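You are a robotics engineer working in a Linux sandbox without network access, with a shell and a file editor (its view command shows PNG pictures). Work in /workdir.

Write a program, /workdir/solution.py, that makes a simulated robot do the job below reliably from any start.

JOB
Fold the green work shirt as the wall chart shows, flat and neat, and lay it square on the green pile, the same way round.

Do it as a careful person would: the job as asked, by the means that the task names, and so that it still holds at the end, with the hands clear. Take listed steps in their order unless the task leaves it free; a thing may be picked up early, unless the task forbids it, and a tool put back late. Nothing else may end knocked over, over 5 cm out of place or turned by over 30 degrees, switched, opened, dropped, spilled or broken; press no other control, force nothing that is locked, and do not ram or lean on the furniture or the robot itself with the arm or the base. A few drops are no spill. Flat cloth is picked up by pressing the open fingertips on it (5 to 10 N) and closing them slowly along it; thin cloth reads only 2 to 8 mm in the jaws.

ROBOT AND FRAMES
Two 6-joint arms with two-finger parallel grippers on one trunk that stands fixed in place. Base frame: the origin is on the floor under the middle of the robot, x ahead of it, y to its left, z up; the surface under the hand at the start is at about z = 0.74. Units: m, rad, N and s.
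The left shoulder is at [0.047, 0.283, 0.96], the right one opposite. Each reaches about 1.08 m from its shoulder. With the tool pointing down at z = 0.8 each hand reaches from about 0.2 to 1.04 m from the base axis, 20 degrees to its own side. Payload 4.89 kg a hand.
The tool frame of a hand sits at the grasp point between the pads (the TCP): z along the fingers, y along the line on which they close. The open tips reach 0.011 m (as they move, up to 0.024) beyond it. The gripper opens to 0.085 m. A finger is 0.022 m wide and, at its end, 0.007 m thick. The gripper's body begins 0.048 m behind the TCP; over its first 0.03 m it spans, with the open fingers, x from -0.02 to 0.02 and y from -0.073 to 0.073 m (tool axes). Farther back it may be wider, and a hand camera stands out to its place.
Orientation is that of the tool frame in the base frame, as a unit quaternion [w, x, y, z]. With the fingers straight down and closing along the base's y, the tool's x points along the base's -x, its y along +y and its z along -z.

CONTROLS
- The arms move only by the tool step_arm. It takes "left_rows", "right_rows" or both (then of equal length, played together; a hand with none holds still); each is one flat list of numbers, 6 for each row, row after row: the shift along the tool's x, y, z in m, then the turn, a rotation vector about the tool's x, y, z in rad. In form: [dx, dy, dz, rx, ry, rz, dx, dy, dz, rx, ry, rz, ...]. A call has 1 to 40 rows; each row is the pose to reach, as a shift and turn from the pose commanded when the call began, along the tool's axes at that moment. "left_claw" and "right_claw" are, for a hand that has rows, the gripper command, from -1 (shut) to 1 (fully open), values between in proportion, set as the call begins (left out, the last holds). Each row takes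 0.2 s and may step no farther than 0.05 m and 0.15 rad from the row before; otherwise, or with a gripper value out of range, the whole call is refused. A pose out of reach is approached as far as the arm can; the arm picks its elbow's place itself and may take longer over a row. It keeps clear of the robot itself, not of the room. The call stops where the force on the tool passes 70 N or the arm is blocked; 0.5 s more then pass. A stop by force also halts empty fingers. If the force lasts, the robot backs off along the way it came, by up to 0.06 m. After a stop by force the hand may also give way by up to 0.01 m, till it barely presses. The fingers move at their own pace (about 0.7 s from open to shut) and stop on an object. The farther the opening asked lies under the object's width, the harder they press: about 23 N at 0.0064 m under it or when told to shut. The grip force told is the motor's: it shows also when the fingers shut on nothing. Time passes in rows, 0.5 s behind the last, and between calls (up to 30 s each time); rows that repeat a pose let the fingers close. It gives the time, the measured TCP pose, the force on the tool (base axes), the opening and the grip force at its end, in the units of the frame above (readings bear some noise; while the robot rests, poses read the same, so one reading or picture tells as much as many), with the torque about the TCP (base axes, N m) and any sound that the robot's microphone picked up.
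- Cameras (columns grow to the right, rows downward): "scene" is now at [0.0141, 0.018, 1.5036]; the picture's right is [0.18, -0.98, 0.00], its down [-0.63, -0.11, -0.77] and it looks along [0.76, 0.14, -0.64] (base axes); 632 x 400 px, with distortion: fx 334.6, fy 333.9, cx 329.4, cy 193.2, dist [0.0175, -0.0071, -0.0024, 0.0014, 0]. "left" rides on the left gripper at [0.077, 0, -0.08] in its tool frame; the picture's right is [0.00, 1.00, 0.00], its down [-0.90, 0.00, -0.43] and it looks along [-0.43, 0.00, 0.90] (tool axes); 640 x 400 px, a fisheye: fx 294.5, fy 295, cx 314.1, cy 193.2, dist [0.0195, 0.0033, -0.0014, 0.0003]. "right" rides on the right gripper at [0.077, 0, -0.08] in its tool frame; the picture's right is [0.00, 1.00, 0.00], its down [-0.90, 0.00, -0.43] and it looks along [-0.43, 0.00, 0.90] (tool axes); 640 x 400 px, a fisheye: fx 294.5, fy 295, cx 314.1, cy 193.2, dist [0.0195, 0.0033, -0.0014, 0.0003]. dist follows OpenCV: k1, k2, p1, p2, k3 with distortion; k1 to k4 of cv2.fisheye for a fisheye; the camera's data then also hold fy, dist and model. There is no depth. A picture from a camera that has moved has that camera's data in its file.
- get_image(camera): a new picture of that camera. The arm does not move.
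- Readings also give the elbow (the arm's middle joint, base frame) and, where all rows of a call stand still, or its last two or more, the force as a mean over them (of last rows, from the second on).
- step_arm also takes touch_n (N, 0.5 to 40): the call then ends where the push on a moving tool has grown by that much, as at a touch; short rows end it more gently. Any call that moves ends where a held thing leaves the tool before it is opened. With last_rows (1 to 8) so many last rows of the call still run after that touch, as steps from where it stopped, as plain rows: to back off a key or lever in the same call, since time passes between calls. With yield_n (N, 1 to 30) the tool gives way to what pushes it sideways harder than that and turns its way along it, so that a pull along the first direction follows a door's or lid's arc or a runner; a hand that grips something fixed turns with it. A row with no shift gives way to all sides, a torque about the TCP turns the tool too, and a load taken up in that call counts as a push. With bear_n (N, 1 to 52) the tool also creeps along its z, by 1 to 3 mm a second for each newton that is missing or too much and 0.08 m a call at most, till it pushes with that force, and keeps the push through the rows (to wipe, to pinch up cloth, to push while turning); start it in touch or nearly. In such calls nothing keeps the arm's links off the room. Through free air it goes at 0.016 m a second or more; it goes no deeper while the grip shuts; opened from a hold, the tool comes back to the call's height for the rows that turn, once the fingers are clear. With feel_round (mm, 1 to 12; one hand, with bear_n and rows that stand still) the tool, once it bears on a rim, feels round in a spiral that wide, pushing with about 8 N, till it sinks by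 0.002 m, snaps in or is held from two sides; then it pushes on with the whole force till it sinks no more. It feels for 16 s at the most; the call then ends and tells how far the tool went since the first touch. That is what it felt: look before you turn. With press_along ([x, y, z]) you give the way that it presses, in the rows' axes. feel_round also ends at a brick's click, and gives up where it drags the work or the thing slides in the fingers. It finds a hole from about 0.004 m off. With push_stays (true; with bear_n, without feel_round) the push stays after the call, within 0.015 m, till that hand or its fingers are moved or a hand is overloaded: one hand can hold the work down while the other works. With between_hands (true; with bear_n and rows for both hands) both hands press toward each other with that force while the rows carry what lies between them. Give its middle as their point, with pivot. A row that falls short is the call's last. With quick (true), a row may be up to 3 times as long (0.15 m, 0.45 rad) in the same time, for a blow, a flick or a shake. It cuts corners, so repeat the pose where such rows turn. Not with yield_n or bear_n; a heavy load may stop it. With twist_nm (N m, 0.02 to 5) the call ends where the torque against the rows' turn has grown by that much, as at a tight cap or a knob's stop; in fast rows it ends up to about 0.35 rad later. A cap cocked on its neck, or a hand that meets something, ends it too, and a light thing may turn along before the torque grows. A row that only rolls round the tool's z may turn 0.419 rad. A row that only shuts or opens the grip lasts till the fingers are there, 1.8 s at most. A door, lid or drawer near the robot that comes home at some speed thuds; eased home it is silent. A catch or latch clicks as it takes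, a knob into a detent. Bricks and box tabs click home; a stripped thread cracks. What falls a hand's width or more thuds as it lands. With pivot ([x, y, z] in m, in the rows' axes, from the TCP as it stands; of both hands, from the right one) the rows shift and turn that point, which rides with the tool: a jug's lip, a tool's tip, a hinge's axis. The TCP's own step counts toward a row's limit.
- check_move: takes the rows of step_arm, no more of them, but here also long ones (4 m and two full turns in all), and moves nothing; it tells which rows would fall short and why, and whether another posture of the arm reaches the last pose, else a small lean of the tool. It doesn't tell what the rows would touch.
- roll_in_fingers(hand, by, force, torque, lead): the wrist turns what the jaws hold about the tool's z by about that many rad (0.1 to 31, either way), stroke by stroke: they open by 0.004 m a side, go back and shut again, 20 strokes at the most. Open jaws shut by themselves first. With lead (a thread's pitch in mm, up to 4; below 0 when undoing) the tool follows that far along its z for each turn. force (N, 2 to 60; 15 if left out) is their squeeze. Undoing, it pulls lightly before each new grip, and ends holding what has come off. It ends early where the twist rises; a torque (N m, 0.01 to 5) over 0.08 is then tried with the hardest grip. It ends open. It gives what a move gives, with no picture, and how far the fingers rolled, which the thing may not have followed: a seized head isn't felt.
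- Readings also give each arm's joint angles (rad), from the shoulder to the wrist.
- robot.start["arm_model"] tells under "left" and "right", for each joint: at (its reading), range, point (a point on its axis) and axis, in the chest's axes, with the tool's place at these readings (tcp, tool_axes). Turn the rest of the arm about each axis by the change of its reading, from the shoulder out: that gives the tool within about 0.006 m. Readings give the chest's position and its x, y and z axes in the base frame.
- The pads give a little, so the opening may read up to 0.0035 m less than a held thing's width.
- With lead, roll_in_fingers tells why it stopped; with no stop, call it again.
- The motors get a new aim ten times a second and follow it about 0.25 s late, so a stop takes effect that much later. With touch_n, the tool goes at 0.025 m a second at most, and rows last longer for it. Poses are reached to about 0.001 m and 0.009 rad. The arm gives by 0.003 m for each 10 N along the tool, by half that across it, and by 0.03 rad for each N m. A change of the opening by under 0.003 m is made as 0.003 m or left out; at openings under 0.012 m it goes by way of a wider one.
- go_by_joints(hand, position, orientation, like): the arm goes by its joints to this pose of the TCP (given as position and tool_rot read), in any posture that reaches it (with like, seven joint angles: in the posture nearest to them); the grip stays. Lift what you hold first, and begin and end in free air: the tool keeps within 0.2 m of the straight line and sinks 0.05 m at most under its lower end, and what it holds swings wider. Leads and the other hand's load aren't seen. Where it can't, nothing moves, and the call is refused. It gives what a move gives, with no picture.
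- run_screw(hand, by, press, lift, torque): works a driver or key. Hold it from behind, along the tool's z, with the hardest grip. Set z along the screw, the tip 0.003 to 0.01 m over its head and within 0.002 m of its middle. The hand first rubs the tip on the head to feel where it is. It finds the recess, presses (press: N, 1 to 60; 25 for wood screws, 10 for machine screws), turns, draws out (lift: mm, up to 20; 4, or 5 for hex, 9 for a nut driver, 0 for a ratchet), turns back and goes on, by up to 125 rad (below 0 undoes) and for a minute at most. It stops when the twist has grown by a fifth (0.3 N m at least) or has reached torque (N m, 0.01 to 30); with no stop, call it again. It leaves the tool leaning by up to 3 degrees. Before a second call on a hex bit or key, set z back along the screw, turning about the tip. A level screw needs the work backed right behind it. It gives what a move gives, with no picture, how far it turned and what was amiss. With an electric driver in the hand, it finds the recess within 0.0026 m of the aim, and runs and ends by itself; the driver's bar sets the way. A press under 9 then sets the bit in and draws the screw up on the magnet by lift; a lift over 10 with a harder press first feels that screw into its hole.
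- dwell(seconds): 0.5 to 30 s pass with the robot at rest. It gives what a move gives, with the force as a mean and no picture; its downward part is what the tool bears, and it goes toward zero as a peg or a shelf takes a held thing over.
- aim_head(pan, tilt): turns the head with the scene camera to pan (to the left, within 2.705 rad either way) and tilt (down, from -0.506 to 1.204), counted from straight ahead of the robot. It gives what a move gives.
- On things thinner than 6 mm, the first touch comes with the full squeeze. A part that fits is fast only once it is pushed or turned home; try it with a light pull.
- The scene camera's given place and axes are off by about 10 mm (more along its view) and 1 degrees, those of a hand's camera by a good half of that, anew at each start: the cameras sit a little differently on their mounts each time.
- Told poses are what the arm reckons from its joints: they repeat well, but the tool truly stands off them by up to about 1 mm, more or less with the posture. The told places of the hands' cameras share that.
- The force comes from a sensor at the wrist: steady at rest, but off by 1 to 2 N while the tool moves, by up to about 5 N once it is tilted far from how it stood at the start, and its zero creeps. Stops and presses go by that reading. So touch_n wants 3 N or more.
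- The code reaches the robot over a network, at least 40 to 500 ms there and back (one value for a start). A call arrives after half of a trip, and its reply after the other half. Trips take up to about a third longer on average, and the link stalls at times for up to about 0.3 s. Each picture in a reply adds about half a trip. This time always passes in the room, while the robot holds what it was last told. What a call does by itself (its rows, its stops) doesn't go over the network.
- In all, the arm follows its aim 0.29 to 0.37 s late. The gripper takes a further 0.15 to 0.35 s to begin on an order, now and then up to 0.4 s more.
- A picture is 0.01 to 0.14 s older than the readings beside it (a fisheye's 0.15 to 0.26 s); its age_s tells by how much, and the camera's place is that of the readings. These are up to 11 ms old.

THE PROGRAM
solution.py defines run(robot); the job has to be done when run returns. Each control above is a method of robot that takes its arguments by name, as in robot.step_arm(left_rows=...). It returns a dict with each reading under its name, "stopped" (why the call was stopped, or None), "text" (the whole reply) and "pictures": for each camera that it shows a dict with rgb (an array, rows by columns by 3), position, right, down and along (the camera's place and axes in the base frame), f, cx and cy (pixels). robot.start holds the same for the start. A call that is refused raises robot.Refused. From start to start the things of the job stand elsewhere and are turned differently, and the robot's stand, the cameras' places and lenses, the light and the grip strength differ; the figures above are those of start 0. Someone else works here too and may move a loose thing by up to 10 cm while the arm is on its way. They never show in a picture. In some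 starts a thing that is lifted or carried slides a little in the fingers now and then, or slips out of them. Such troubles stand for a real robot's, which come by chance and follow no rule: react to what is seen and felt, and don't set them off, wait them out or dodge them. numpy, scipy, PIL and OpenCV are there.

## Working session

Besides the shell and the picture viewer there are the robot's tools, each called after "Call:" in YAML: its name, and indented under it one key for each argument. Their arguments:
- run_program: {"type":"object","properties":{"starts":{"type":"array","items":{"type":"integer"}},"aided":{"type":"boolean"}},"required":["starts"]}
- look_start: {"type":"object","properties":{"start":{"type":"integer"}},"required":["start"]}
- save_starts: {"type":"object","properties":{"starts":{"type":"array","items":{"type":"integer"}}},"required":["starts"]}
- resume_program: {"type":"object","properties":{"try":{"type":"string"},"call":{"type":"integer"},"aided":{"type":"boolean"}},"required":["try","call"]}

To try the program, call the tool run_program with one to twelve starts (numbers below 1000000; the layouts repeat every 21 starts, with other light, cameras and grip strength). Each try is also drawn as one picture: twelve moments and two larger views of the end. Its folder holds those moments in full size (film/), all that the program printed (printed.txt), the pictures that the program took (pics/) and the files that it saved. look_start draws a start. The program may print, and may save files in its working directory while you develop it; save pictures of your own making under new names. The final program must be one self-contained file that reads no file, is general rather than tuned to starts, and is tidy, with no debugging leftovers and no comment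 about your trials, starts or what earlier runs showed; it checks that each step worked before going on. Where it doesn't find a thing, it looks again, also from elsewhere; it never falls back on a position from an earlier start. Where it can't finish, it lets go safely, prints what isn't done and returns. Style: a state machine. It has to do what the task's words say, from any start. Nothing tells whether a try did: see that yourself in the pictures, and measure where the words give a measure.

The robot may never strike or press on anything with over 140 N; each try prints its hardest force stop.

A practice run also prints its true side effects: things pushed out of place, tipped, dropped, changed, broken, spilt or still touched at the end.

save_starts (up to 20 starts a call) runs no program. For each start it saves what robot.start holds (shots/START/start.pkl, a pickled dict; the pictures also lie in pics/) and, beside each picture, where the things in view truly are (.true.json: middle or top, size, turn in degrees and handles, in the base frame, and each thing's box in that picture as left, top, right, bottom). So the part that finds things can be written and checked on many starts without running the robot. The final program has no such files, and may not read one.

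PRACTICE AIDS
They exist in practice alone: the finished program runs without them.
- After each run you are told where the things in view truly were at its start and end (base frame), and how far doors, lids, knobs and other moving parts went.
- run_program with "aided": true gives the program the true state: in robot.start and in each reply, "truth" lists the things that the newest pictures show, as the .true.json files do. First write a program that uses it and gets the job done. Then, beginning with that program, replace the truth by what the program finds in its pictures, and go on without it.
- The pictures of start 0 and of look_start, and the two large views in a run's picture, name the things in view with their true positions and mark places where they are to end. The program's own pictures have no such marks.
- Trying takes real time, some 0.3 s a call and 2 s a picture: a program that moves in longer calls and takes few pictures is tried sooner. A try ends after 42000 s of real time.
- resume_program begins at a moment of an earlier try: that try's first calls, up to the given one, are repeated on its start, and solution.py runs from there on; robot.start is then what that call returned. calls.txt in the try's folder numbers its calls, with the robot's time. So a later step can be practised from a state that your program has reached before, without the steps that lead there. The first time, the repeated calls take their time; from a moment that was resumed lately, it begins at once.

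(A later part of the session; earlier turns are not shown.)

View /workdir/pics/m0.png

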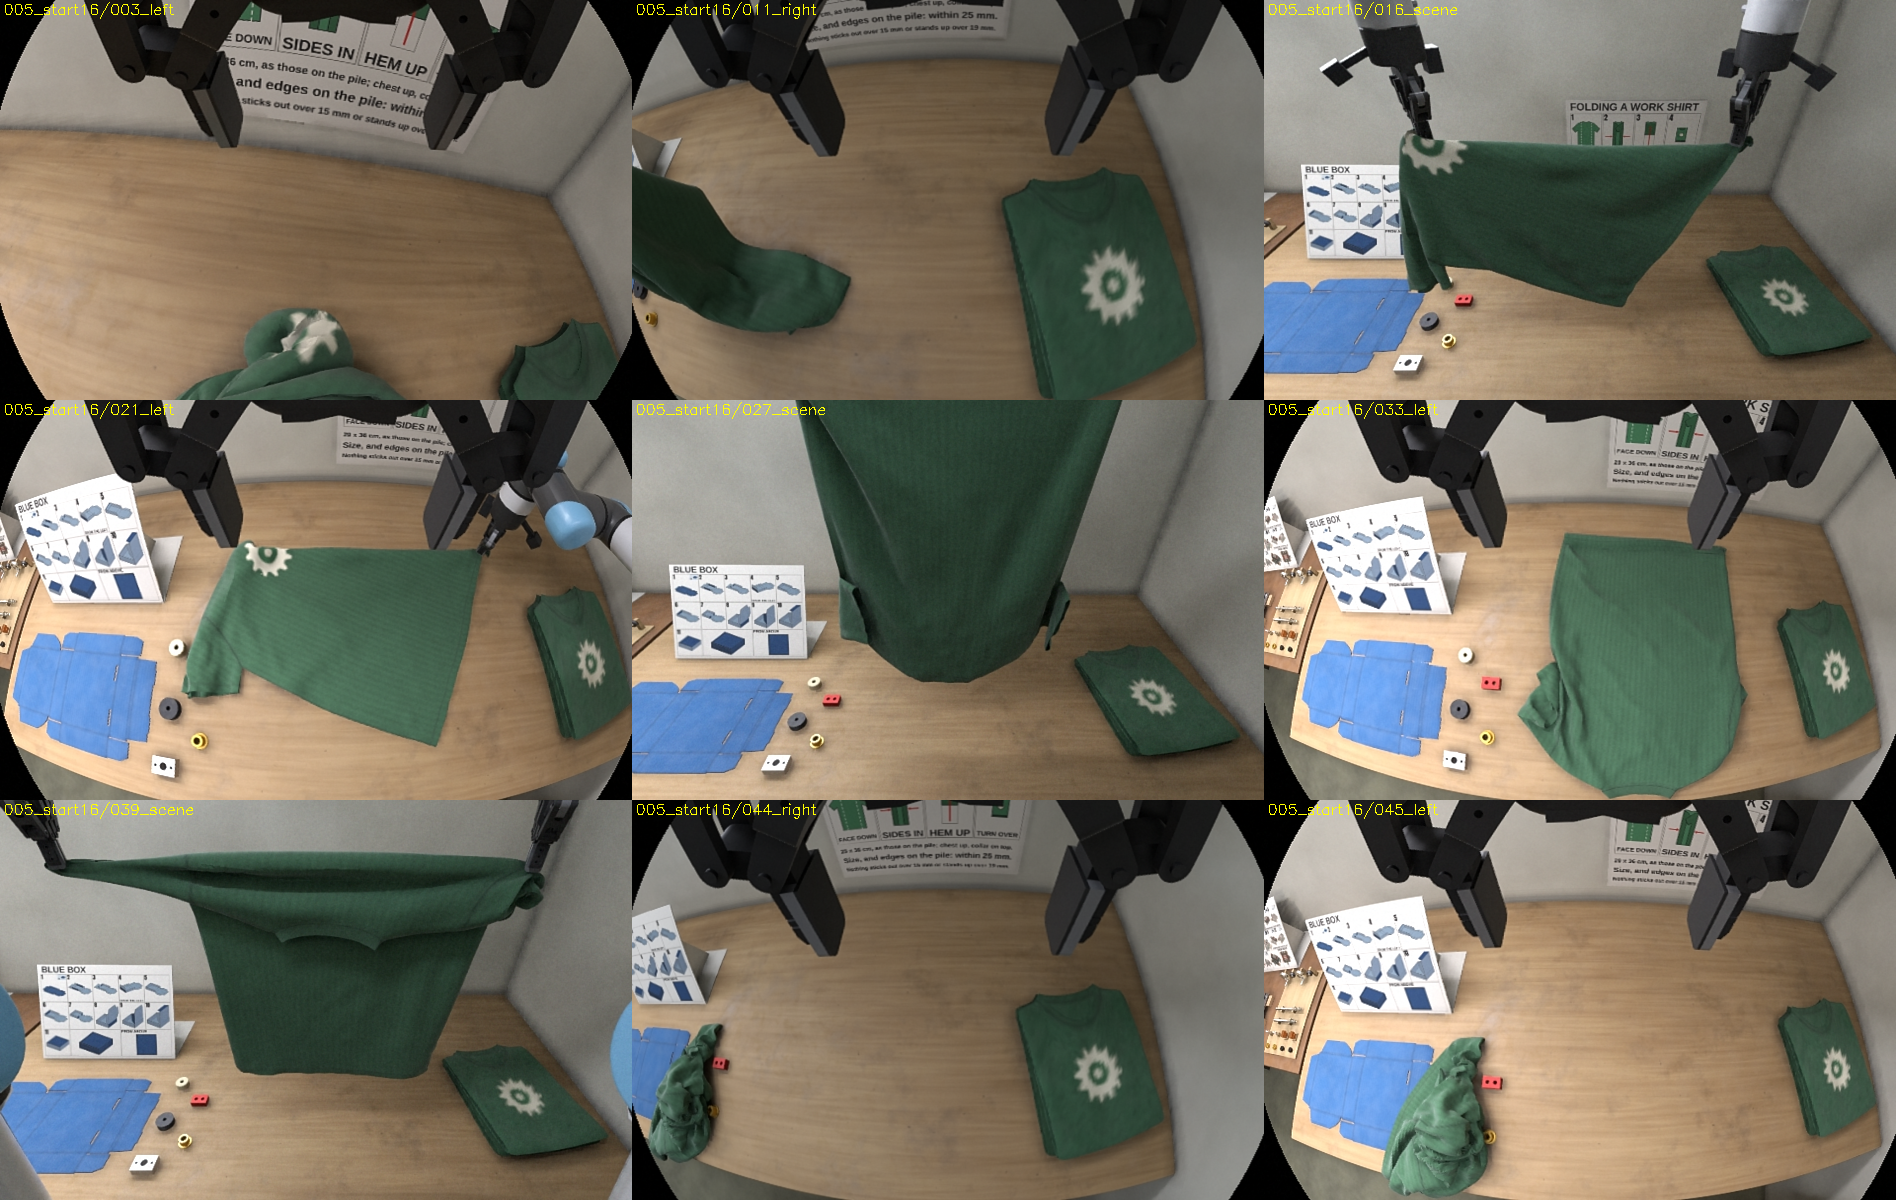

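View /workdir/pics/m1.png

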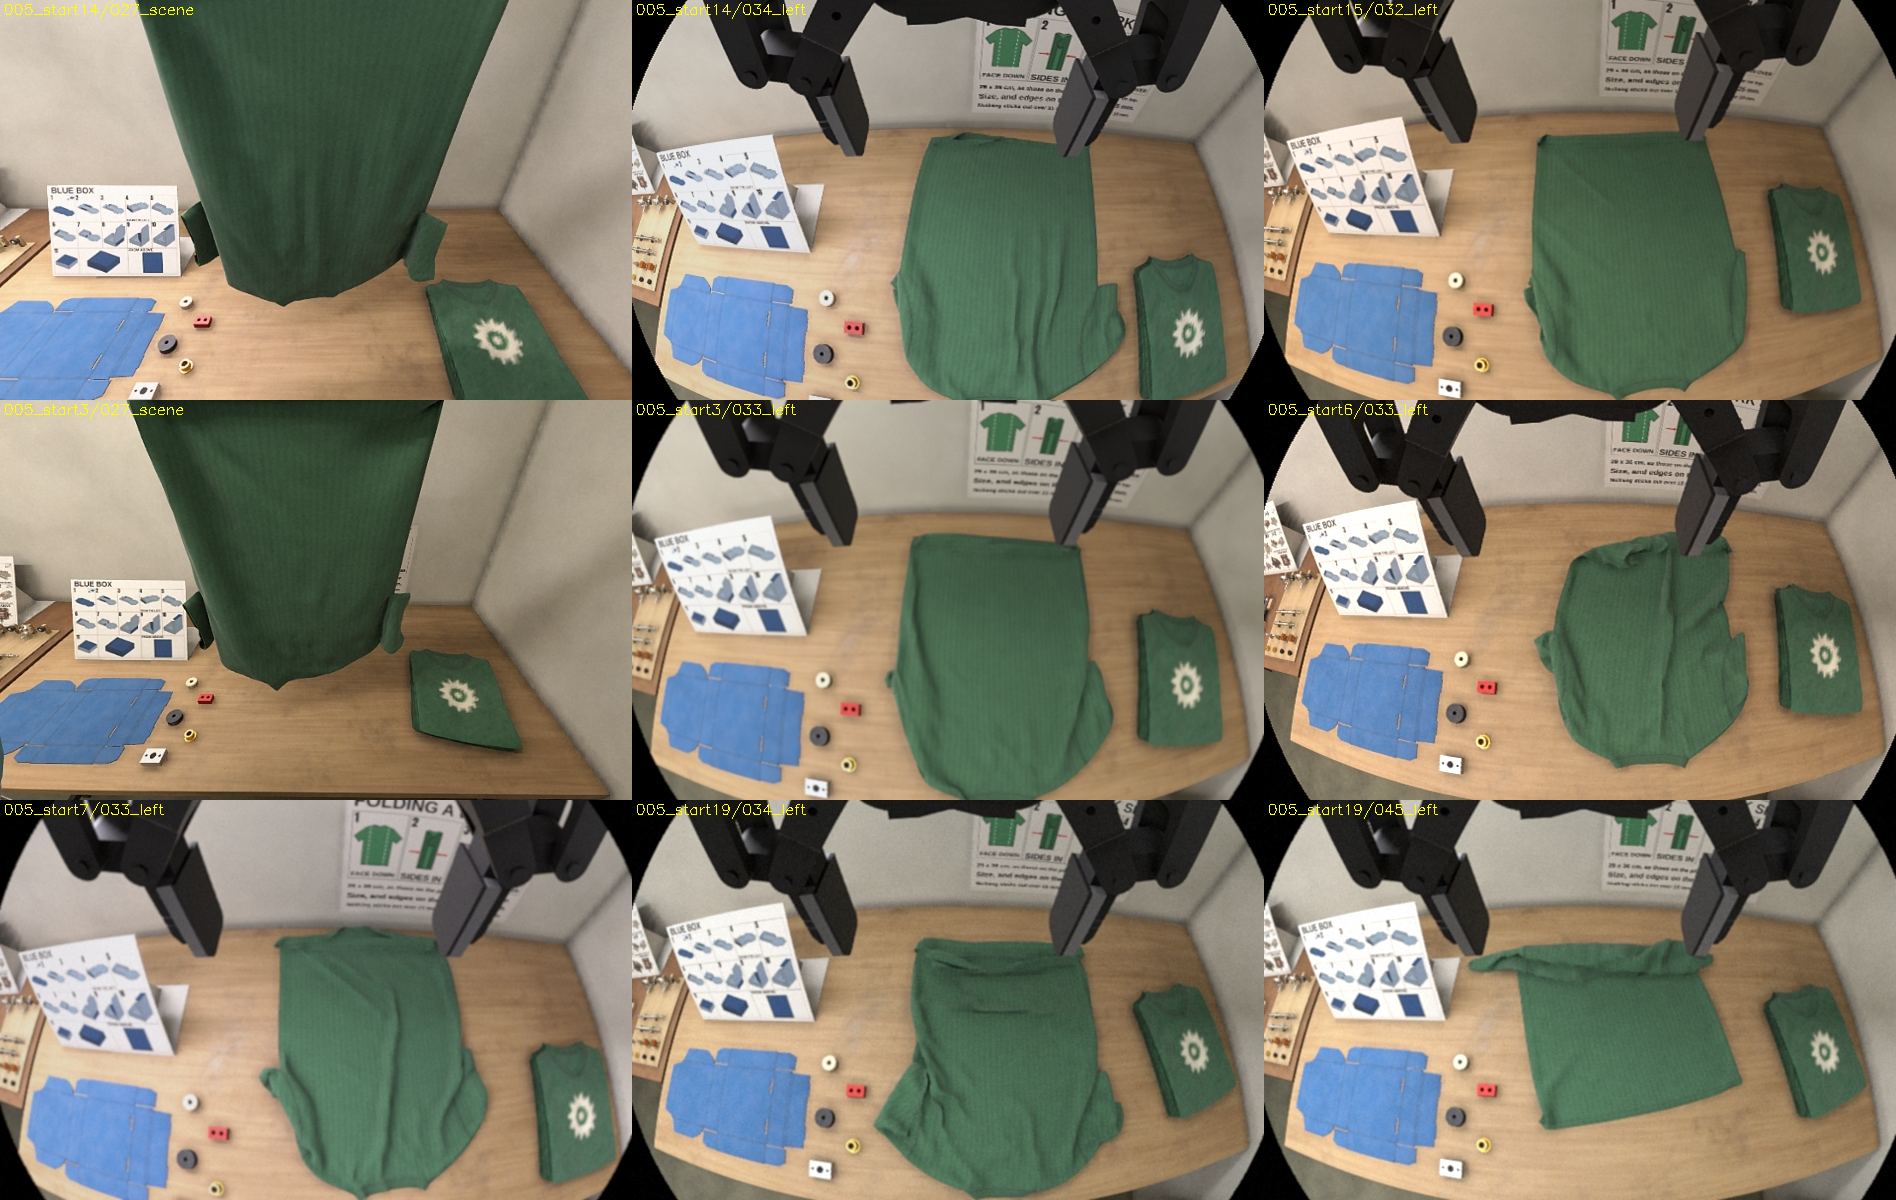

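View /workdir/pics/a.png

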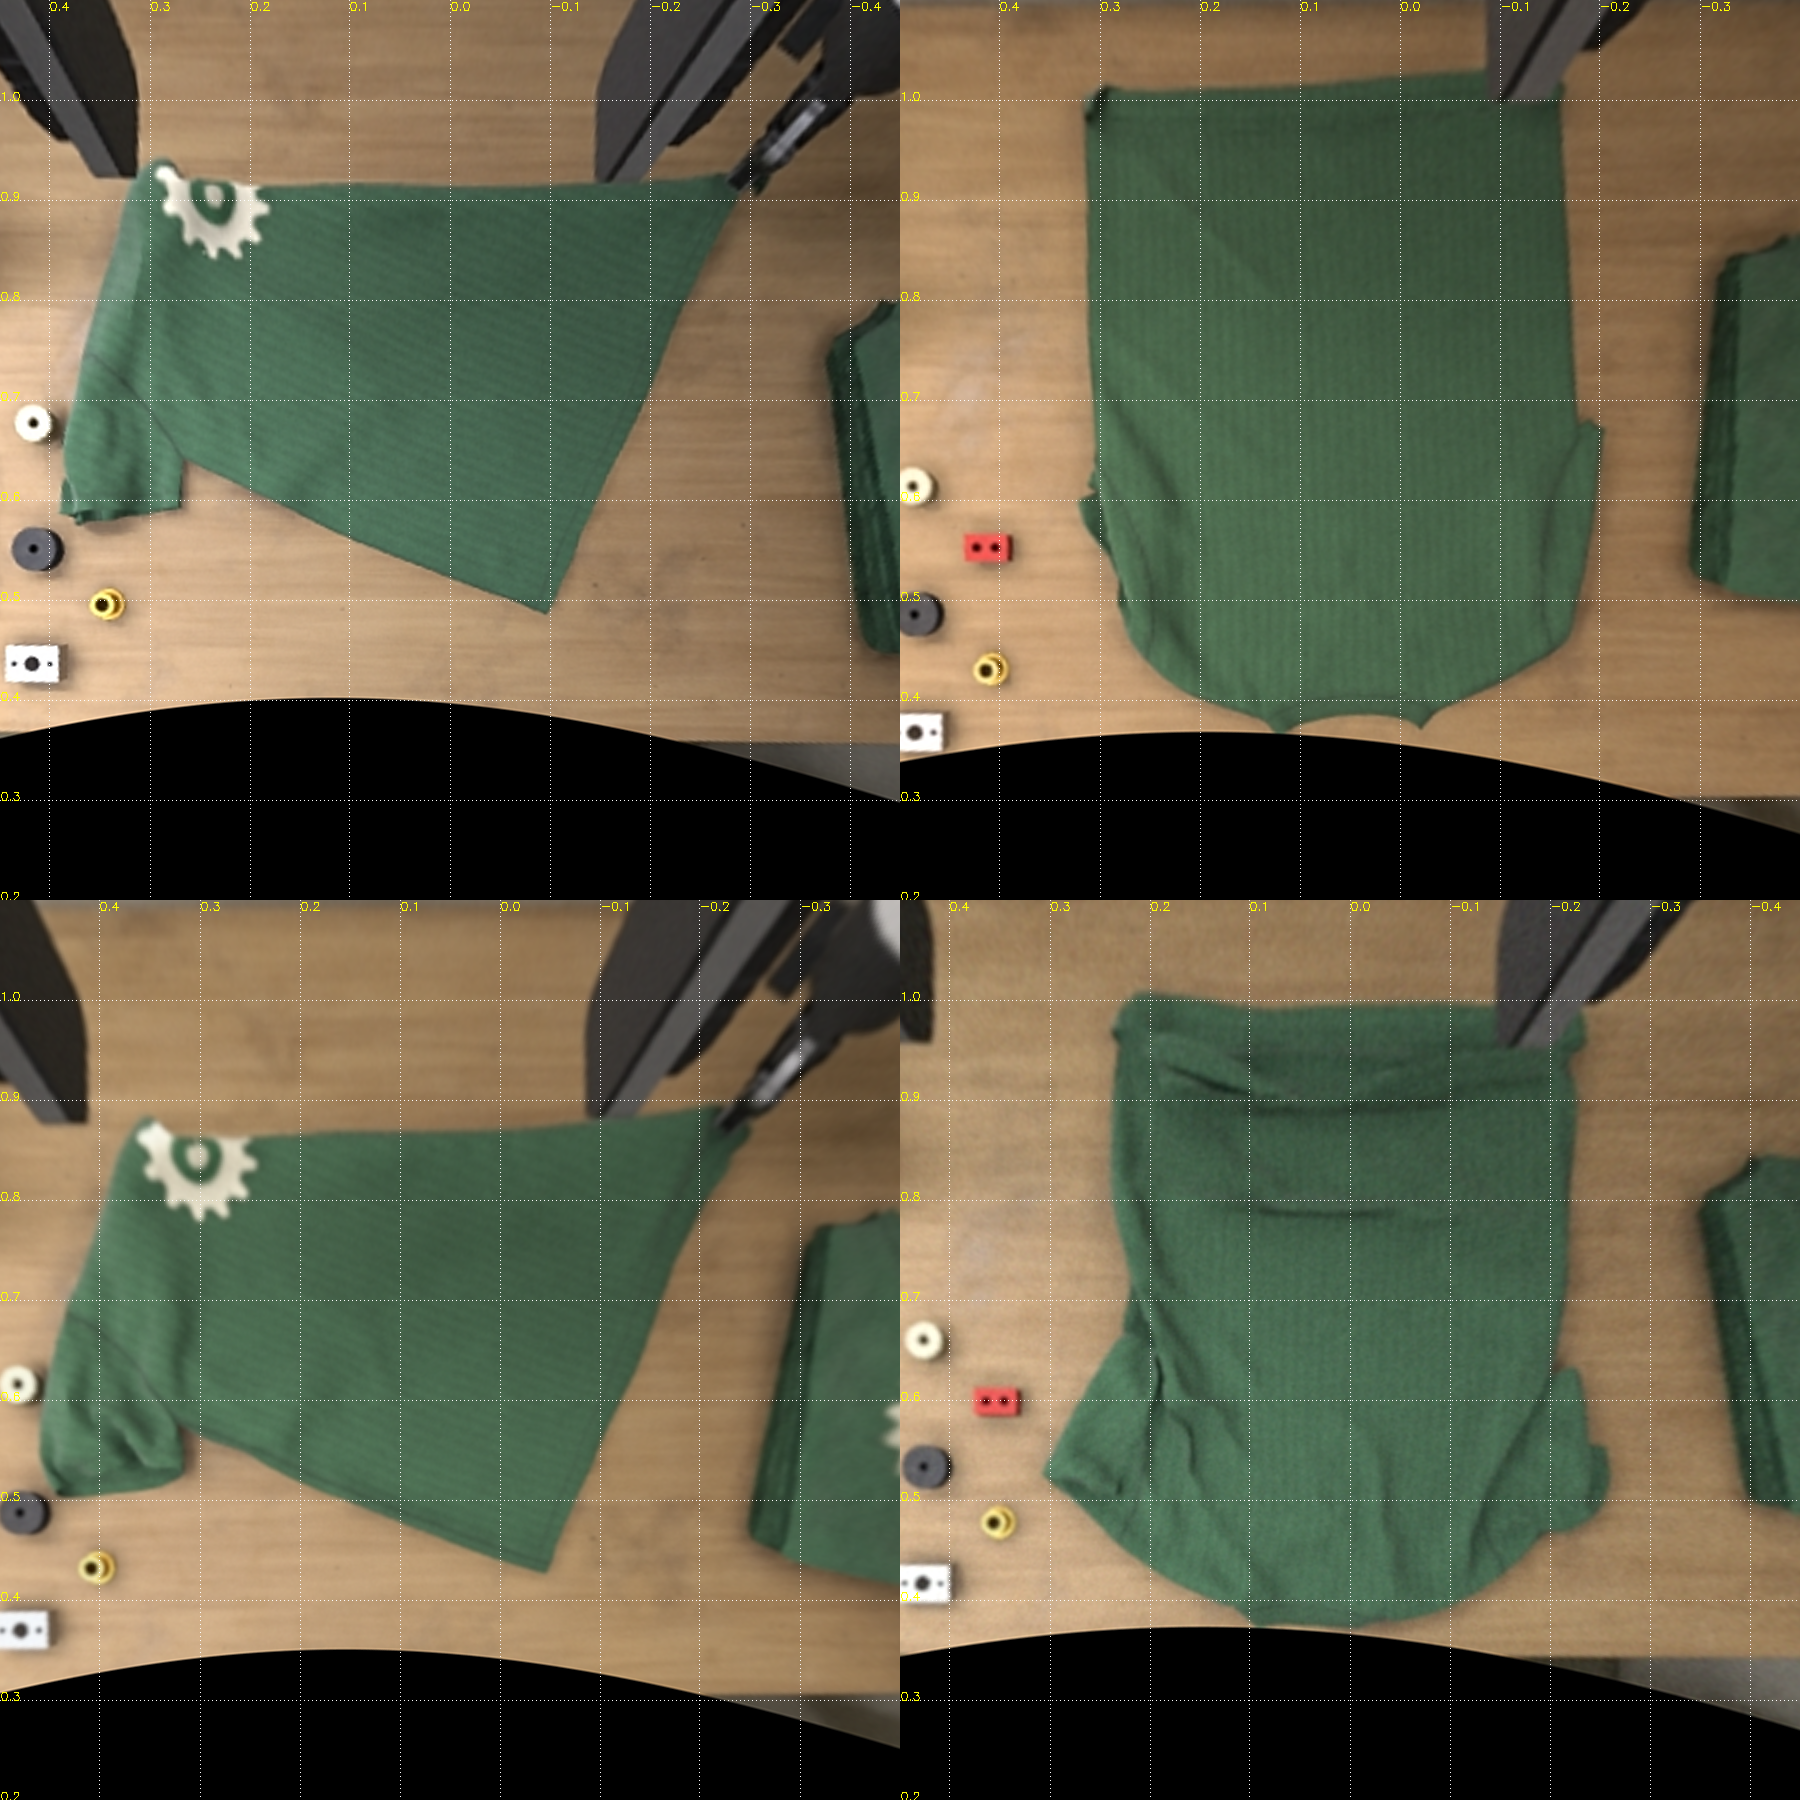

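```bash
mkdir -p /workdir/sim; cd /workdir/sim; cat > jit.py <<'E'
"""Tiny compiler: Python subset -> x86-64 AVX. Types: i (int), v (4 floats; scalars are broadcast). Arrays V, F, I."""
import ast, inspect, textwrap, ctypes, mmap, struct, numpy as np
IT=[0,1,2,6,7,8]; IV=[9,10,11,12,13,14,15]; VV=list(range(7,16))
class C:
    def __init__(s,src):
        f=ast.parse(textwrap.dedent(src)).body[0]; s.b=bytearray(); s.lab={}; s.fix=[]; s.K={}; s.loops=[]; s.nl=0
        s.args=[(a.arg,a.annotation.id) for a in f.args.args]
        s.ty={n:{'f':'v'}.get(t,t) for n,t in s.args}; s.loc={}; s.ns=0; cnt={}
        def walk(n,w):
            if isinstance(n,ast.For): s.ty[n.target.id]='i'
            if isinstance(n,ast.Assign) and isinstance(n.targets[0],ast.Name):
                t=s.t(n.value); assert s.ty.setdefault(n.targets[0].id,t)==t,(n.targets[0].id,n.lineno)
            if isinstance(n,ast.Name): cnt[n.id]=cnt.get(n.id,0)+w
            for c in ast.iter_child_nodes(n): walk(c,w*4 if isinstance(n,(ast.For,ast.While)) else w)
        for n in f.body: walk(n,1)
        iv,vv=list(IV),list(VV)
        for n in sorted(s.ty,key=lambda n:-cnt.get(n,0)):
            pool=vv if s.ty[n]=='v' else iv
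            s.loc[n]=pool.pop() if pool else s.slot()
        s.b+=b'\x53\x55\x41\x54\x41\x55\x41\x56\x41\x57\x48\x89\xe5\x48\x81\xec\x00\x20\x00\x00'
        s.i(0x8b,3,(7,0))
        for k,(n,t) in enumerate(s.args):
            if t=='f': s.v(0x18,0,0,(7,8+8*k),2,1); s.v(0x11,0,0,s.loc[n])
            else: s.i(0x8b,0,(7,8+8*k)); s.i(0x89,0,s.loc[n])
        s.end=s.L(); s.block(f.body); s.put(s.end)
        s.b+=b'\x48\x89\xec\x41\x5f\x41\x5e\x41\x5d\x41\x5c\x5d\x5b\xc3'
        for p,l in s.fix: s.b[p:p+4]=struct.pack('<i',s.lab[l]-p-4)
    def slot(s): s.ns+=1; return (5,-16*s.ns-8)
    def L(s): s.nl+=1; return s.nl
    def put(s,l): s.lab[l]=len(s.b)
    def j(s,cc,l):
        s.b+=b'\xe9' if cc is None else bytes([15,0x80+cc]); s.fix.append((len(s.b),l)); s.b+=bytes(4)
    def rm(s,r,m):
        if isinstance(m,int): return m>>3,bytes([0xc0|(r&7)<<3|m&7])
        return m[0]>>3,bytes([0x80|(r&7)<<3|m[0]&7])+(b'\x24' if m[0]&7==4 else b'')+struct.pack('<i',m[1])
    def i(s,op,r,m,w=1,imm=b''):
        B,x=s.rm(r,m); s.b+=bytes([0x40|w<<3|(r>>3)<<2|B])+(bytes([op]) if op<256 else bytes([15,op&255]))+x+imm
    def v(s,op,r,a,m,mm=1,pp=0,imm=None,w=0):
        B,x=s.rm(r,m); s.b+=bytes([0xc4,(1-(r>>3))<<7|64|(1-B)<<5|mm,w<<7|(15-a)<<3|pp,op])+x+(b'' if imm is None else bytes([imm]))
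    def t(s,n):
        if isinstance(n,ast.Constant): return 'i' if isinstance(n.value,int) else 'v'
        if isinstance(n,ast.Name): return s.ty[n.id]
        if isinstance(n,ast.UnaryOp): return s.t(n.operand)
        if isinstance(n,ast.BinOp):
            a=s.t(n.left); assert a==s.t(n.right),ast.unparse(n); return a
        if isinstance(n,ast.Subscript): return 'i' if s.ty[n.value.id]=='I' else 'v'
        if isinstance(n,ast.Call): return 'i' if n.func.id=='int' else 'v'
    def k(s,x): return (3,16*s.K.setdefault(x if isinstance(x,tuple) else (x,)*4,len(s.K)))
    def addr(s,n,d):
        r=IT[d]; s.I(n.slice,d); s.i(0xc1,4,r,imm=bytes([4 if s.ty[n.value.id]=='V' else 2])); s.i(3,r,s.loc[n.value.id]); return (r,0)
    def Io(s,n,d,e=0):
        if isinstance(n,ast.Name): return s.loc[n.id]
        s.I(n,d,e); return IT[d]
    def I(s,n,d,e=5):
        r=IT[d]; assert s.t(n)=='i',ast.unparse(n)
        if isinstance(n,ast.Constant): s.i(0xc7,0,r,imm=struct.pack('<i',n.value))
        elif isinstance(n,ast.Name): s.i(0x8b,r,s.loc[n.id])
        elif isinstance(n,ast.UnaryOp): s.I(n.operand,d,e); s.i(0xf7,3,r)
        elif isinstance(n,ast.Subscript): s.i(0x63,r,s.addr(n,d))
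        elif isinstance(n,ast.Call): x=s.Vo(n.args[0],4,d); s.v(8,4,0,x,3,1,9); s.v(0x2c,r,0,4,1,2,w=1)
        else: s.I(n.left,d,e); s.i({ast.Add:3,ast.Sub:0x2b,ast.Mult:0x1af,ast.BitAnd:0x23,ast.BitXor:0x33}[type(n.op)],r,s.Io(n.right,d+1,e))
    def Vo(s,n,e,d):
        assert s.t(n)=='v',ast.unparse(n)
        if isinstance(n,ast.Name): return s.loc[n.id]
        if isinstance(n,ast.Constant): return s.k(n.value)
        assert e<7,ast.unparse(n)
        if isinstance(n,ast.Subscript):
            a=s.addr(n,d)
            if s.ty[n.value.id]=='V': s.v(0x10,e,0,a)
            else: s.v(0x18,e,0,a,2,1)
        elif isinstance(n,ast.UnaryOp): s.v(0x57,e,s.Vr(n.operand,e,d),s.k((-0.,-0.,-0.,1e-44)))
        elif isinstance(n,ast.BinOp):
            a=s.Vr(n.left,e,d); s.v({ast.Add:0x58,ast.Sub:0x5c,ast.Mult:0x59,ast.Div:0x5e}[type(n.op)],e,a,s.Vo(n.right,e+1,d))
        else:
            f=n.func.id; A=n.args
            if f=='float': s.I(A[0],d); s.v(0x6e,e,0,IT[d],1,1); s.v(0x5b,e,0,e); s.v(4,e,0,e,3,1,0); return e
            a=s.Vr(A[0],e,d)
            if f=='sqrt': s.v(0x51,e,0,a)
            elif f=='abs': s.v(0x54,e,a,s.k(('abs',)))
            elif f in 'XYZW': s.v(4,e,0,a,3,1,0x55*'XYZW'.index(f))
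            elif f=='dot': s.v(0x40,e,a,s.Vo(A[1],e+1,d),3,1,0x7f)
            elif f in('min','max'): s.v(0x5d if f=='min' else 0x5f,e,a,s.Vo(A[1],e+1,d))
            elif f=='vec':
                s.v(0x0c,e,a,s.Vo(A[1],e+1,d),3,1,2); s.v(0x0c,e,e,s.Vo(A[2],e+1,d),3,1,4); s.v(0x0c,e,e,s.Vo(A[3],e+1,d) if len(A)>3 else s.k(0.),3,1,8)
            elif f=='cross':
                b=s.Vr(A[1],e+1,d); assert e+3<7
                s.v(4,e+2,0,b,3,1,0xc9); s.v(0x59,e+2,e+2,a); s.v(4,e+3,0,a,3,1,0xc9); s.v(0x59,e+3,e+3,b); s.v(0x5c,e,e+2,e+3); s.v(4,e,0,e,3,1,0xc9)
            else: raise Exception(f)
        return e
    def Vr(s,n,e,d):
        x=s.Vo(n,e,d)
        if isinstance(x,int): return x
        s.v(0x10,e,0,x); return e
    def cond(s,n,no):
        if isinstance(n,ast.BoolOp):
            if isinstance(n.op,ast.And):
                for x in n.values: s.cond(x,no)
            else:
                y=s.L()
                for x in n.values[:-1]: nx=s.L(); s.cond(x,nx); s.j(None,y); s.put(nx)
                s.cond(n.values[-1],no); s.put(y)
            return
        o=type(n.ops[0])
        if s.t(n.left)=='i':
            s.I(n.left,0); s.i(0x3b,0,s.Io(n.comparators[0],1)); s.j({ast.Lt:13,ast.LtE:15,ast.Gt:14,ast.GtE:12,ast.Eq:5,ast.NotEq:4}[o],no)
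        else:
            a=s.Vr(n.left,0,0); s.v(0x2e,a,0,s.Vo(n.comparators[0],1,0)); s.j({ast.Lt:3,ast.LtE:7,ast.Gt:6,ast.GtE:2}[o],no)
    def block(s,B):
        for n in B:
            if isinstance(n,ast.AugAssign): n=ast.Assign([n.target],ast.BinOp(n.target,n.op,n.value))
            if isinstance(n,ast.Assign):
                g=n.targets[0]; assert s.t(g)==s.t(n.value),ast.unparse(g)
                if s.t(g)=='i':
                    s.I(n.value,0)
                    if isinstance(g,ast.Name): s.i(0x89,0,s.loc[g.id])
                    else: s.i(0x89,0,s.addr(g,1),w=0)
                else:
                    x=s.Vr(n.value,0,0)
                    if isinstance(g,ast.Name): s.v(0x11,x,0,s.loc[g.id])
                    else: s.v(0x11,x,0,s.addr(g,0),1,0 if s.ty[g.value.id]=='V' else 2)
            elif isinstance(n,ast.If):
                a,b=s.L(),s.L(); s.cond(n.test,a); s.block(n.body)
                if n.orelse: s.j(None,b)
                s.put(a); s.block(n.orelse); s.put(b)
            elif isinstance(n,ast.While):
                a,b=s.L(),s.L(); s.put(a); s.cond(n.test,b); s.loops.append((a,b)); s.block(n.body); s.loops.pop(); s.j(None,a); s.put(b)
            elif isinstance(n,ast.For):
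                A=n.iter.args if len(n.iter.args)>1 else [ast.Constant(0)]+n.iter.args; hi=s.slot(); x=s.loc[n.target.id]
                s.I(A[1],0); s.i(0x89,0,hi); s.I(A[0],0); s.i(0x89,0,x); a,b,c=s.L(),s.L(),s.L()
                s.put(a); s.i(0x8b,0,x); s.i(0x3b,0,hi); s.j(13,b); s.loops.append((c,b)); s.block(n.body); s.loops.pop()
                s.put(c); s.i(0x81,0,x,imm=struct.pack('<i',A[2].value if len(A)>2 else 1)); s.j(None,a); s.put(b)
            elif isinstance(n,ast.Continue): s.j(None,s.loops[-1][0])
            elif isinstance(n,ast.Break): s.j(None,s.loops[-1][1])
            elif isinstance(n,ast.Return): s.I(n.value,0); s.j(None,s.end)
            else: raise Exception(ast.dump(n))
V=F=I=i=f=None
def jit(fn):
    c=C(inspect.getsource(fn)); K=np.zeros((len(c.K)+1,4),'f4')
    for x,k in c.K.items():
        if x==('abs',): K[k].view('u4')[:]=0x7fffffff
        elif x[3]==1e-44: K[k]=-0.
        else: K[k]=x
    code=b'\x48\x83\xec\x08\x0f\xae\x1c\x24\x8b\x04\x24\x0d\x40\x80\x00\x00\x89\x44\x24\x04\x0f\xae\x54\x24\x04\xe8\x09\x00\x00\x00\x0f\xae\x14\x24\x48\x83\xc4\x08\xc3'+bytes(c.b)
    m=mmap.mmap(-1,len(code)+64,prot=7); m.write(code)
    fp=ctypes.CFUNCTYPE(ctypes.c_int64,ctypes.c_char_p)(ctypes.addressof(ctypes.c_char.from_buffer(m)))
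    fmt='<q'+''.join('f4x' if t=='f' else 'q' for _,t in c.args); arr=[t in 'VFI' for _,t in c.args]; kp=K.ctypes.data
    def call(*a): return fp(struct.pack(fmt,kp,*[x.ctypes.data if y else x for x,y in zip(a,arr)]))
    call.keep=(m,K); return call
E
cat > kern.py <<'E'
from jit import *
@jit
def broad(x:V,r:V,n:i,T:I,nt:i,head:I,nxt:I,out:I,cap:i,mar:f,near:f,w:F):
    for k in range(32768): head[k]=-1
    for k in range(n):
        c=x[k]*40.0
        h=(int(X(c))&31)*1024+(int(Y(c))&31)*32+(int(Z(c))&31)
        nxt[k]=head[h]
        head[h]=k
    m=0
    for t in range(0,nt,3):
        a=x[T[t]]
        b=x[T[t+1]]
        c=x[T[t+2]]
        ce=(a+b+c)*0.333333
        rc=(r[T[t]]+r[T[t+1]]+r[T[t+2]])*0.333333
        R2=sqrt(max(max(dot(a-ce,a-ce),dot(b-ce,b-ce)),dot(c-ce,c-ce)))+mar*0.45
        R2=R2*R2
        N=cross(b-a,c-a)
        N=N/sqrt(dot(N,N)+1e-20)
        lo=(min(min(a,b),c)-mar)*40.0
        hi=(max(max(a,b),c)+mar)*40.0
        y0=int(Y(lo))
        y1=int(Y(hi))+1
        z0=int(Z(lo))
        z1=int(Z(hi))+1
        if y1-y0>6 or z1-z0>6: continue
        for ix in range(int(X(lo)),int(X(hi))+1):
            for iy in range(y0,y1):
                for iz in range(z0,z1):
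                    k=head[(ix&31)*1024+(iy&31)*32+(iz&31)]
                    while k>=0:
                        d=x[k]-ce
                        s=dot(d,N)
                        if abs(s)<mar and dot(d,d)-s*s<R2:
                            d=r[k]-rc
                            if dot(d,d)>near and m<cap:
                                out[m]=k
                                out[m+1]=t
                                m+=2
                        k=nxt[k]
    return m
@jit
def narrow(x:V,w:F,T:I,pr:I,m:i,ci:I,cv:V,rad:f):
    o=0
    for k in range(0,m,2):
        t=pr[k+1]
        a=x[T[t]]
        e=x[T[t+1]]-a
        g=x[T[t+2]]-a
        p=x[pr[k]]-a
        ee=dot(e,e)
        eg=dot(e,g)
        gg=dot(g,g)
        pe=dot(p,e)
        pg=dot(p,g)
        dn=1.0/(ee*gg-eg*eg+1e-14)
        u=(gg*pe-eg*pg)*dn
        v=(ee*pg-eg*pe)*dn
        if u<-0.22 or v<-0.22 or u+v>1.22: continue
        if u<0.0:
            u=0.0
            v=min(max(pg/gg,0.0),1.0)
        elif v<0.0:
            v=0.0
            u=min(max(pe/ee,0.0),1.0)
        elif u+v>1.0:
            v=min(max((pg-pe-eg+ee)/(ee+gg-eg-eg),0.0),1.0)
            u=1.0-v
        p=p-e*u-g*v
        dn=sqrt(dot(p,p))
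        if dn<rad and dn>1e-6:
            ee=1.0-u-v
            gg=w[pr[k]]+ee*ee*w[T[t]]+u*u*w[T[t+1]]+v*v*w[T[t+2]]
            if gg>0.05:
                ci[o*2]=pr[k]
                ci[o*2+1]=T[t]
                ci[o*2+2]=T[t+1]
                ci[o*2+3]=T[t+2]
                cv[o]=p/dn
                cv[o+1]=vec(ee,u,v,1.0/gg)
                o+=2
    return o
@jit
def steps(ns:i,x:V,p:V,vel:V,w:F,n:i,E:I,L:F,ne:i,B:I,Bk:V,Ba:F,nb:i,ci:I,cv:V,nc:i,bx:V,nbx:i,dt:f,damp:f,th:f,mu:f,imp:V):
    G=vec(0.0,0.0,-9.81*dt)
    for it in range(ns):
        for k in range(n):
            p[k]=x[k]
            if w[k]>0.0: vel[k]=vel[k]*damp+G
            x[k]=x[k]+vel[k]*dt
        for k in range(nb):
            a=B[k*4]
            b=B[k*4+1]
            c=B[k*4+2]
            d=B[k*4+3]
            K=Bk[k]
            o=x[a]
            s=(Y(K)*(x[b]-o)+Z(K)*(x[c]-o)+W(K)*(x[d]-o))*Ba[k]
            x[a]=o-s*X(K)*w[a]
            x[b]=x[b]-s*Y(K)*w[b]
            x[c]=x[c]-s*Z(K)*w[c]
            x[d]=x[d]-s*W(K)*w[d]
        for k in range(ne):
            a=E[k*2]
            b=E[k*2+1]
            s=x[a]-x[b]
            o=1.0-L[k]/sqrt(dot(s,s)+1e-14)
            s=s*max(o,o*0.25)/(w[a]+w[b]+1e-6)
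            x[a]=x[a]-s*w[a]
            x[b]=x[b]+s*w[b]
        for k in range(0,nc,2):
            a=ci[k*2]
            b=ci[k*2+1]
            c=ci[k*2+2]
            d=ci[k*2+3]
            K=cv[k+1]
            N=cv[k]
            s=x[a]-X(K)*x[b]-Y(K)*x[c]-Z(K)*x[d]
            o=th-dot(s,N)
            if o>0.0:
                o=min(o,0.0002)
                s=s-(p[a]-X(K)*p[b]-Y(K)*p[c]-Z(K)*p[d])
                s=s-N*dot(s,N)
                s=(N*o-s*min(mu*o/sqrt(dot(s,s)+1e-18),1.0))*W(K)
                x[a]=x[a]+s*w[a]
                x[b]=x[b]-s*X(K)*w[b]
                x[c]=x[c]-s*Y(K)*w[c]
                x[d]=x[d]-s*Z(K)*w[d]
        for j in range(0,nbx,3):
            K=bx[j+1]
            G2=bx[j+2]
            for k in range(n):
                s=x[k]-bx[j]
                if Z(s)>Z(K)+W(K): continue
                s=vec(X(s)*X(G2)+Y(s)*Y(G2),Y(s)*X(G2)-X(s)*Y(G2),Z(s))
                s=s-max(min(s,K),-K)
                o=sqrt(dot(s,s)+1e-14)
                if o<W(K) and w[k]>0.0:
                    N=vec(X(s)*X(G2)-Y(s)*Y(G2),Y(s)*X(G2)+X(s)*Y(G2),Z(s))/o
                    o=min(W(K)-o,0.001)
                    s=x[k]-p[k]
                    s=s-N*dot(s,N)
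                    s=N*o-s*min(Z(G2)*o/sqrt(dot(s,s)+1e-18),1.0)
                    x[k]=x[k]+s
                    imp[j]=imp[j]+s
        for k in range(n):
            if w[k]>0.0: vel[k]=(x[k]-p[k])/dt
    return 0
@jit
def raster(P:V,A:V,T:I,nt:i,zb:F,out:V,wd:i,ht:i):
    for t in range(0,nt,3):
        a=P[T[t]]
        b=P[T[t+1]]
        c=P[T[t+2]]
        lo=min(min(a,b),c)
        hi=max(max(a,b),c)
        if Z(lo)<0.0: continue
        ar=Z(cross(b-a,c-a))
        if abs(ar)<1e-6: continue
        for y in range(int(max(Y(lo),0.0)),int(min(Y(hi)+1.0,float(ht)))):
            for x in range(int(max(X(lo),0.0)),int(min(X(hi)+1.0,float(wd)))):
                q=vec(float(x),float(y),0.0)-a
                u=Z(cross(q,c-a))/ar
                v=Z(cross(b-a,q))/ar
                if u>=0.0 and v>=0.0 and u+v<=1.0:
                    z=Z(a+(b-a)*u+(c-a)*v)
                    if z<zb[y*wd+x]:
                        zb[y*wd+x]=z
                        q=A[T[t]]*(1.0-u-v)+A[T[t+1]]*u+A[T[t+2]]*v
                        out[y*wd+x]=vec(X(q),Y(q),Z(q),W(q)*ar/abs(ar))
    return 0
E
cat > cloth.py <<'E'
import numpy as np, cv2
from scipy.spatial import Delaunay
from kern import *
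HALF=np.array([[.2375,0],[.2375,.40],[.283,.375],[.36,.495],[.2375,.595],[.085,.648],[.072,.665],[.04,.652]])
OUT=np.vstack([HALF,(HALF*[-1,1])[::-1]])
def mesh(h):
    P=[]
    for a,b in zip(OUT,np.roll(OUT,-1,0)):
        n=max(1,round(np.linalg.norm(b-a)/h)); P+=[a+(b-a)*k/n for k in range(n)]
    c=(OUT*1000).astype('f4'); hx=.475/round(.475/h)
    for j,y in enumerate(np.arange(0,.7,h*.866)):
        for x in np.arange(-40,40)*hx-.2375+(j%2)*hx/2:
            if cv2.pointPolygonTest(c,(x*1000,y*1000),True)>h*480: P.append([x,y])
    P=np.array(P); T=Delaunay(P).simplices
    u,v=P[T[:,1]]-P[T[:,0]],P[T[:,2]]-P[T[:,0]]; ar=u[:,0]*v[:,1]-u[:,1]*v[:,0]
    k=np.array([cv2.pointPolygonTest(c,tuple(P[t].mean(0)*1000),True)>.5 for t in T])&(abs(ar)>1e-6)
    T=T[k]; T[ar[k]<0]=T[ar[k]<0][:,::-1]
    return P,T
def f4(a): return np.ascontiguousarray(np.c_[a,np.zeros((len(a),4-a.shape[1]))],'f4')
class Cloth:
    def __init__(s,h=.0165,Lb=.014,mu=.5,th=.0036,dt=.001,damp=1.5):
        s.uv,T=mesh(h); s.T=np.ascontiguousarray(T,'i4'); s.n=n=len(s.uv); s.h=h; s.mu=mu; s.th=th; s.dt=dt; s.damp=damp
        s.r=f4(s.uv); s.x=s.r.copy(); s.p=s.x.copy(); s.v=s.x*0; s.w=np.ones(n,'f4'); rg=np.random.RandomState(0)
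        ed={}
        for t in T:
            for k in range(3): ed.setdefault(tuple(sorted((t[k],t[k-1]))),[]).append(t[k-2])
        E=list(ed); rg.shuffle(E); s.E=np.array(E,'i4'); s.L=np.linalg.norm(s.uv[s.E[:,0]]-s.uv[s.E[:,1]],axis=1).astype('f4')
        cot=lambda u,v:(u@v)/abs(u[0]*v[1]-u[1]*v[0]); B=[];K=[];A=[]; U=s.uv; av=cv2.contourArea(OUT.astype('f4'))/n
        for a,b in E:
            if len(ed[a,b])==2:
                c,d=ed[a,b]; e=U[b]-U[a]; c1,c2,c3,c4=cot(e,U[c]-U[a]),cot(e,U[d]-U[a]),cot(-e,U[c]-U[b]),cot(-e,U[d]-U[b])
                k=np.array([c3+c4,c1+c2,-c1-c3,-c2-c4]); ar=(e@e)/2*(1/(c1+c3)+1/(c2+c4))
                B.append([a,b,c,d]); K.append(k); A.append(1/(k@k+av*ar/(9.81*Lb**3*dt*dt)))
        s.B=np.array(B,'i4'); s.Bk=np.array(K,'f4'); s.Ba=np.array(A,'f4')
        s.head=np.zeros(32768,'i4'); s.nxt=np.zeros(n,'i4'); s.pr=np.zeros(400000,'i4'); s.ci=np.zeros(800000,'i4'); s.cv=np.zeros((400000,4),'f4')
        s.set_boxes([])
    def set_boxes(s,bs):
        o=[]
        for c,hs,yaw,mu in bs:
            r=min(.012,min(hs)); o+=[[*c,0],[*(np.array(hs)-r),r+s.th/2],[np.cos(yaw),np.sin(yaw),mu,0]]
        s.bx=np.array(o,'f4').reshape(-1,4); s.imp=s.bx*0
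    def frame(s):
        m=broad(s.x,s.r,s.n,s.T,s.T.size,s.head,s.nxt,s.pr,399990,s.th+.007,(s.h*1.05)**2,s.w); ns=round(.004/s.dt)
        for k in range(5):
            s.nc=narrow(s.x,s.w,s.T,s.pr,m,s.ci,s.cv,s.th+.0025)
            steps(ns,s.x,s.p,s.v,s.w,s.n,s.E,s.L,len(s.E),s.B,s.Bk,s.Ba,len(s.B),s.ci,s.cv,s.nc,s.bx,len(s.bx),s.dt,1-s.damp*s.dt,s.th,s.mu,s.imp)
        s.m=m
    def at(s,a,l): return int(np.argmin(np.hypot(s.uv[:,0]-a,s.uv[:,1]-l)))
if __name__=='__main__':
    import time
    c=Cloth(); print(c.n,len(c.T)); c.x[:,2]=.745; c.set_boxes([([0,0,.64],[2,2,.1],0,.5)]); k=c.at(0,.53); c.w[k]=0
    for vz,T in ((.3,2.5),(0,2),(-.15,4.8),(0,2)):
        c.v[k]=[0,0,vz,0]; t=time.time()
        for _ in range(round(T/.02)): c.frame()
        print((time.time()-t)/T,c.m//2,c.nc//2,c.x.min(0),c.x.max(0),abs(c.v).max(),abs(c.v).mean())
E
python cloth.py
```

```text
1505 2856
0.24110288619995118 4689 1023 [-0.07889856  0.42525554  0.9034951   0.        ] [0.072385  0.6146874 1.4950738 0.       ] 0.35537404 0.10231897
0.2779242992401123 4853 1180 [-0.07601701  0.42559853  0.903972    0.        ] [0.0827387 0.6182289 1.4950738 0.       ] 0.29057264 0.006228919
0.40315737326939904 22171 5186 [-0.10391115  0.412198    0.7418      0.        ] [0.11736885 0.61704886 0.845392   0.        ] 0.3693532 0.016374823
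0.6636046171188354 21926 5215 [-0.10240956  0.41209722  0.7418      0.        ] [0.11742956 0.617264   0.8404706  0.        ] 0.17422436 0.006167909
```

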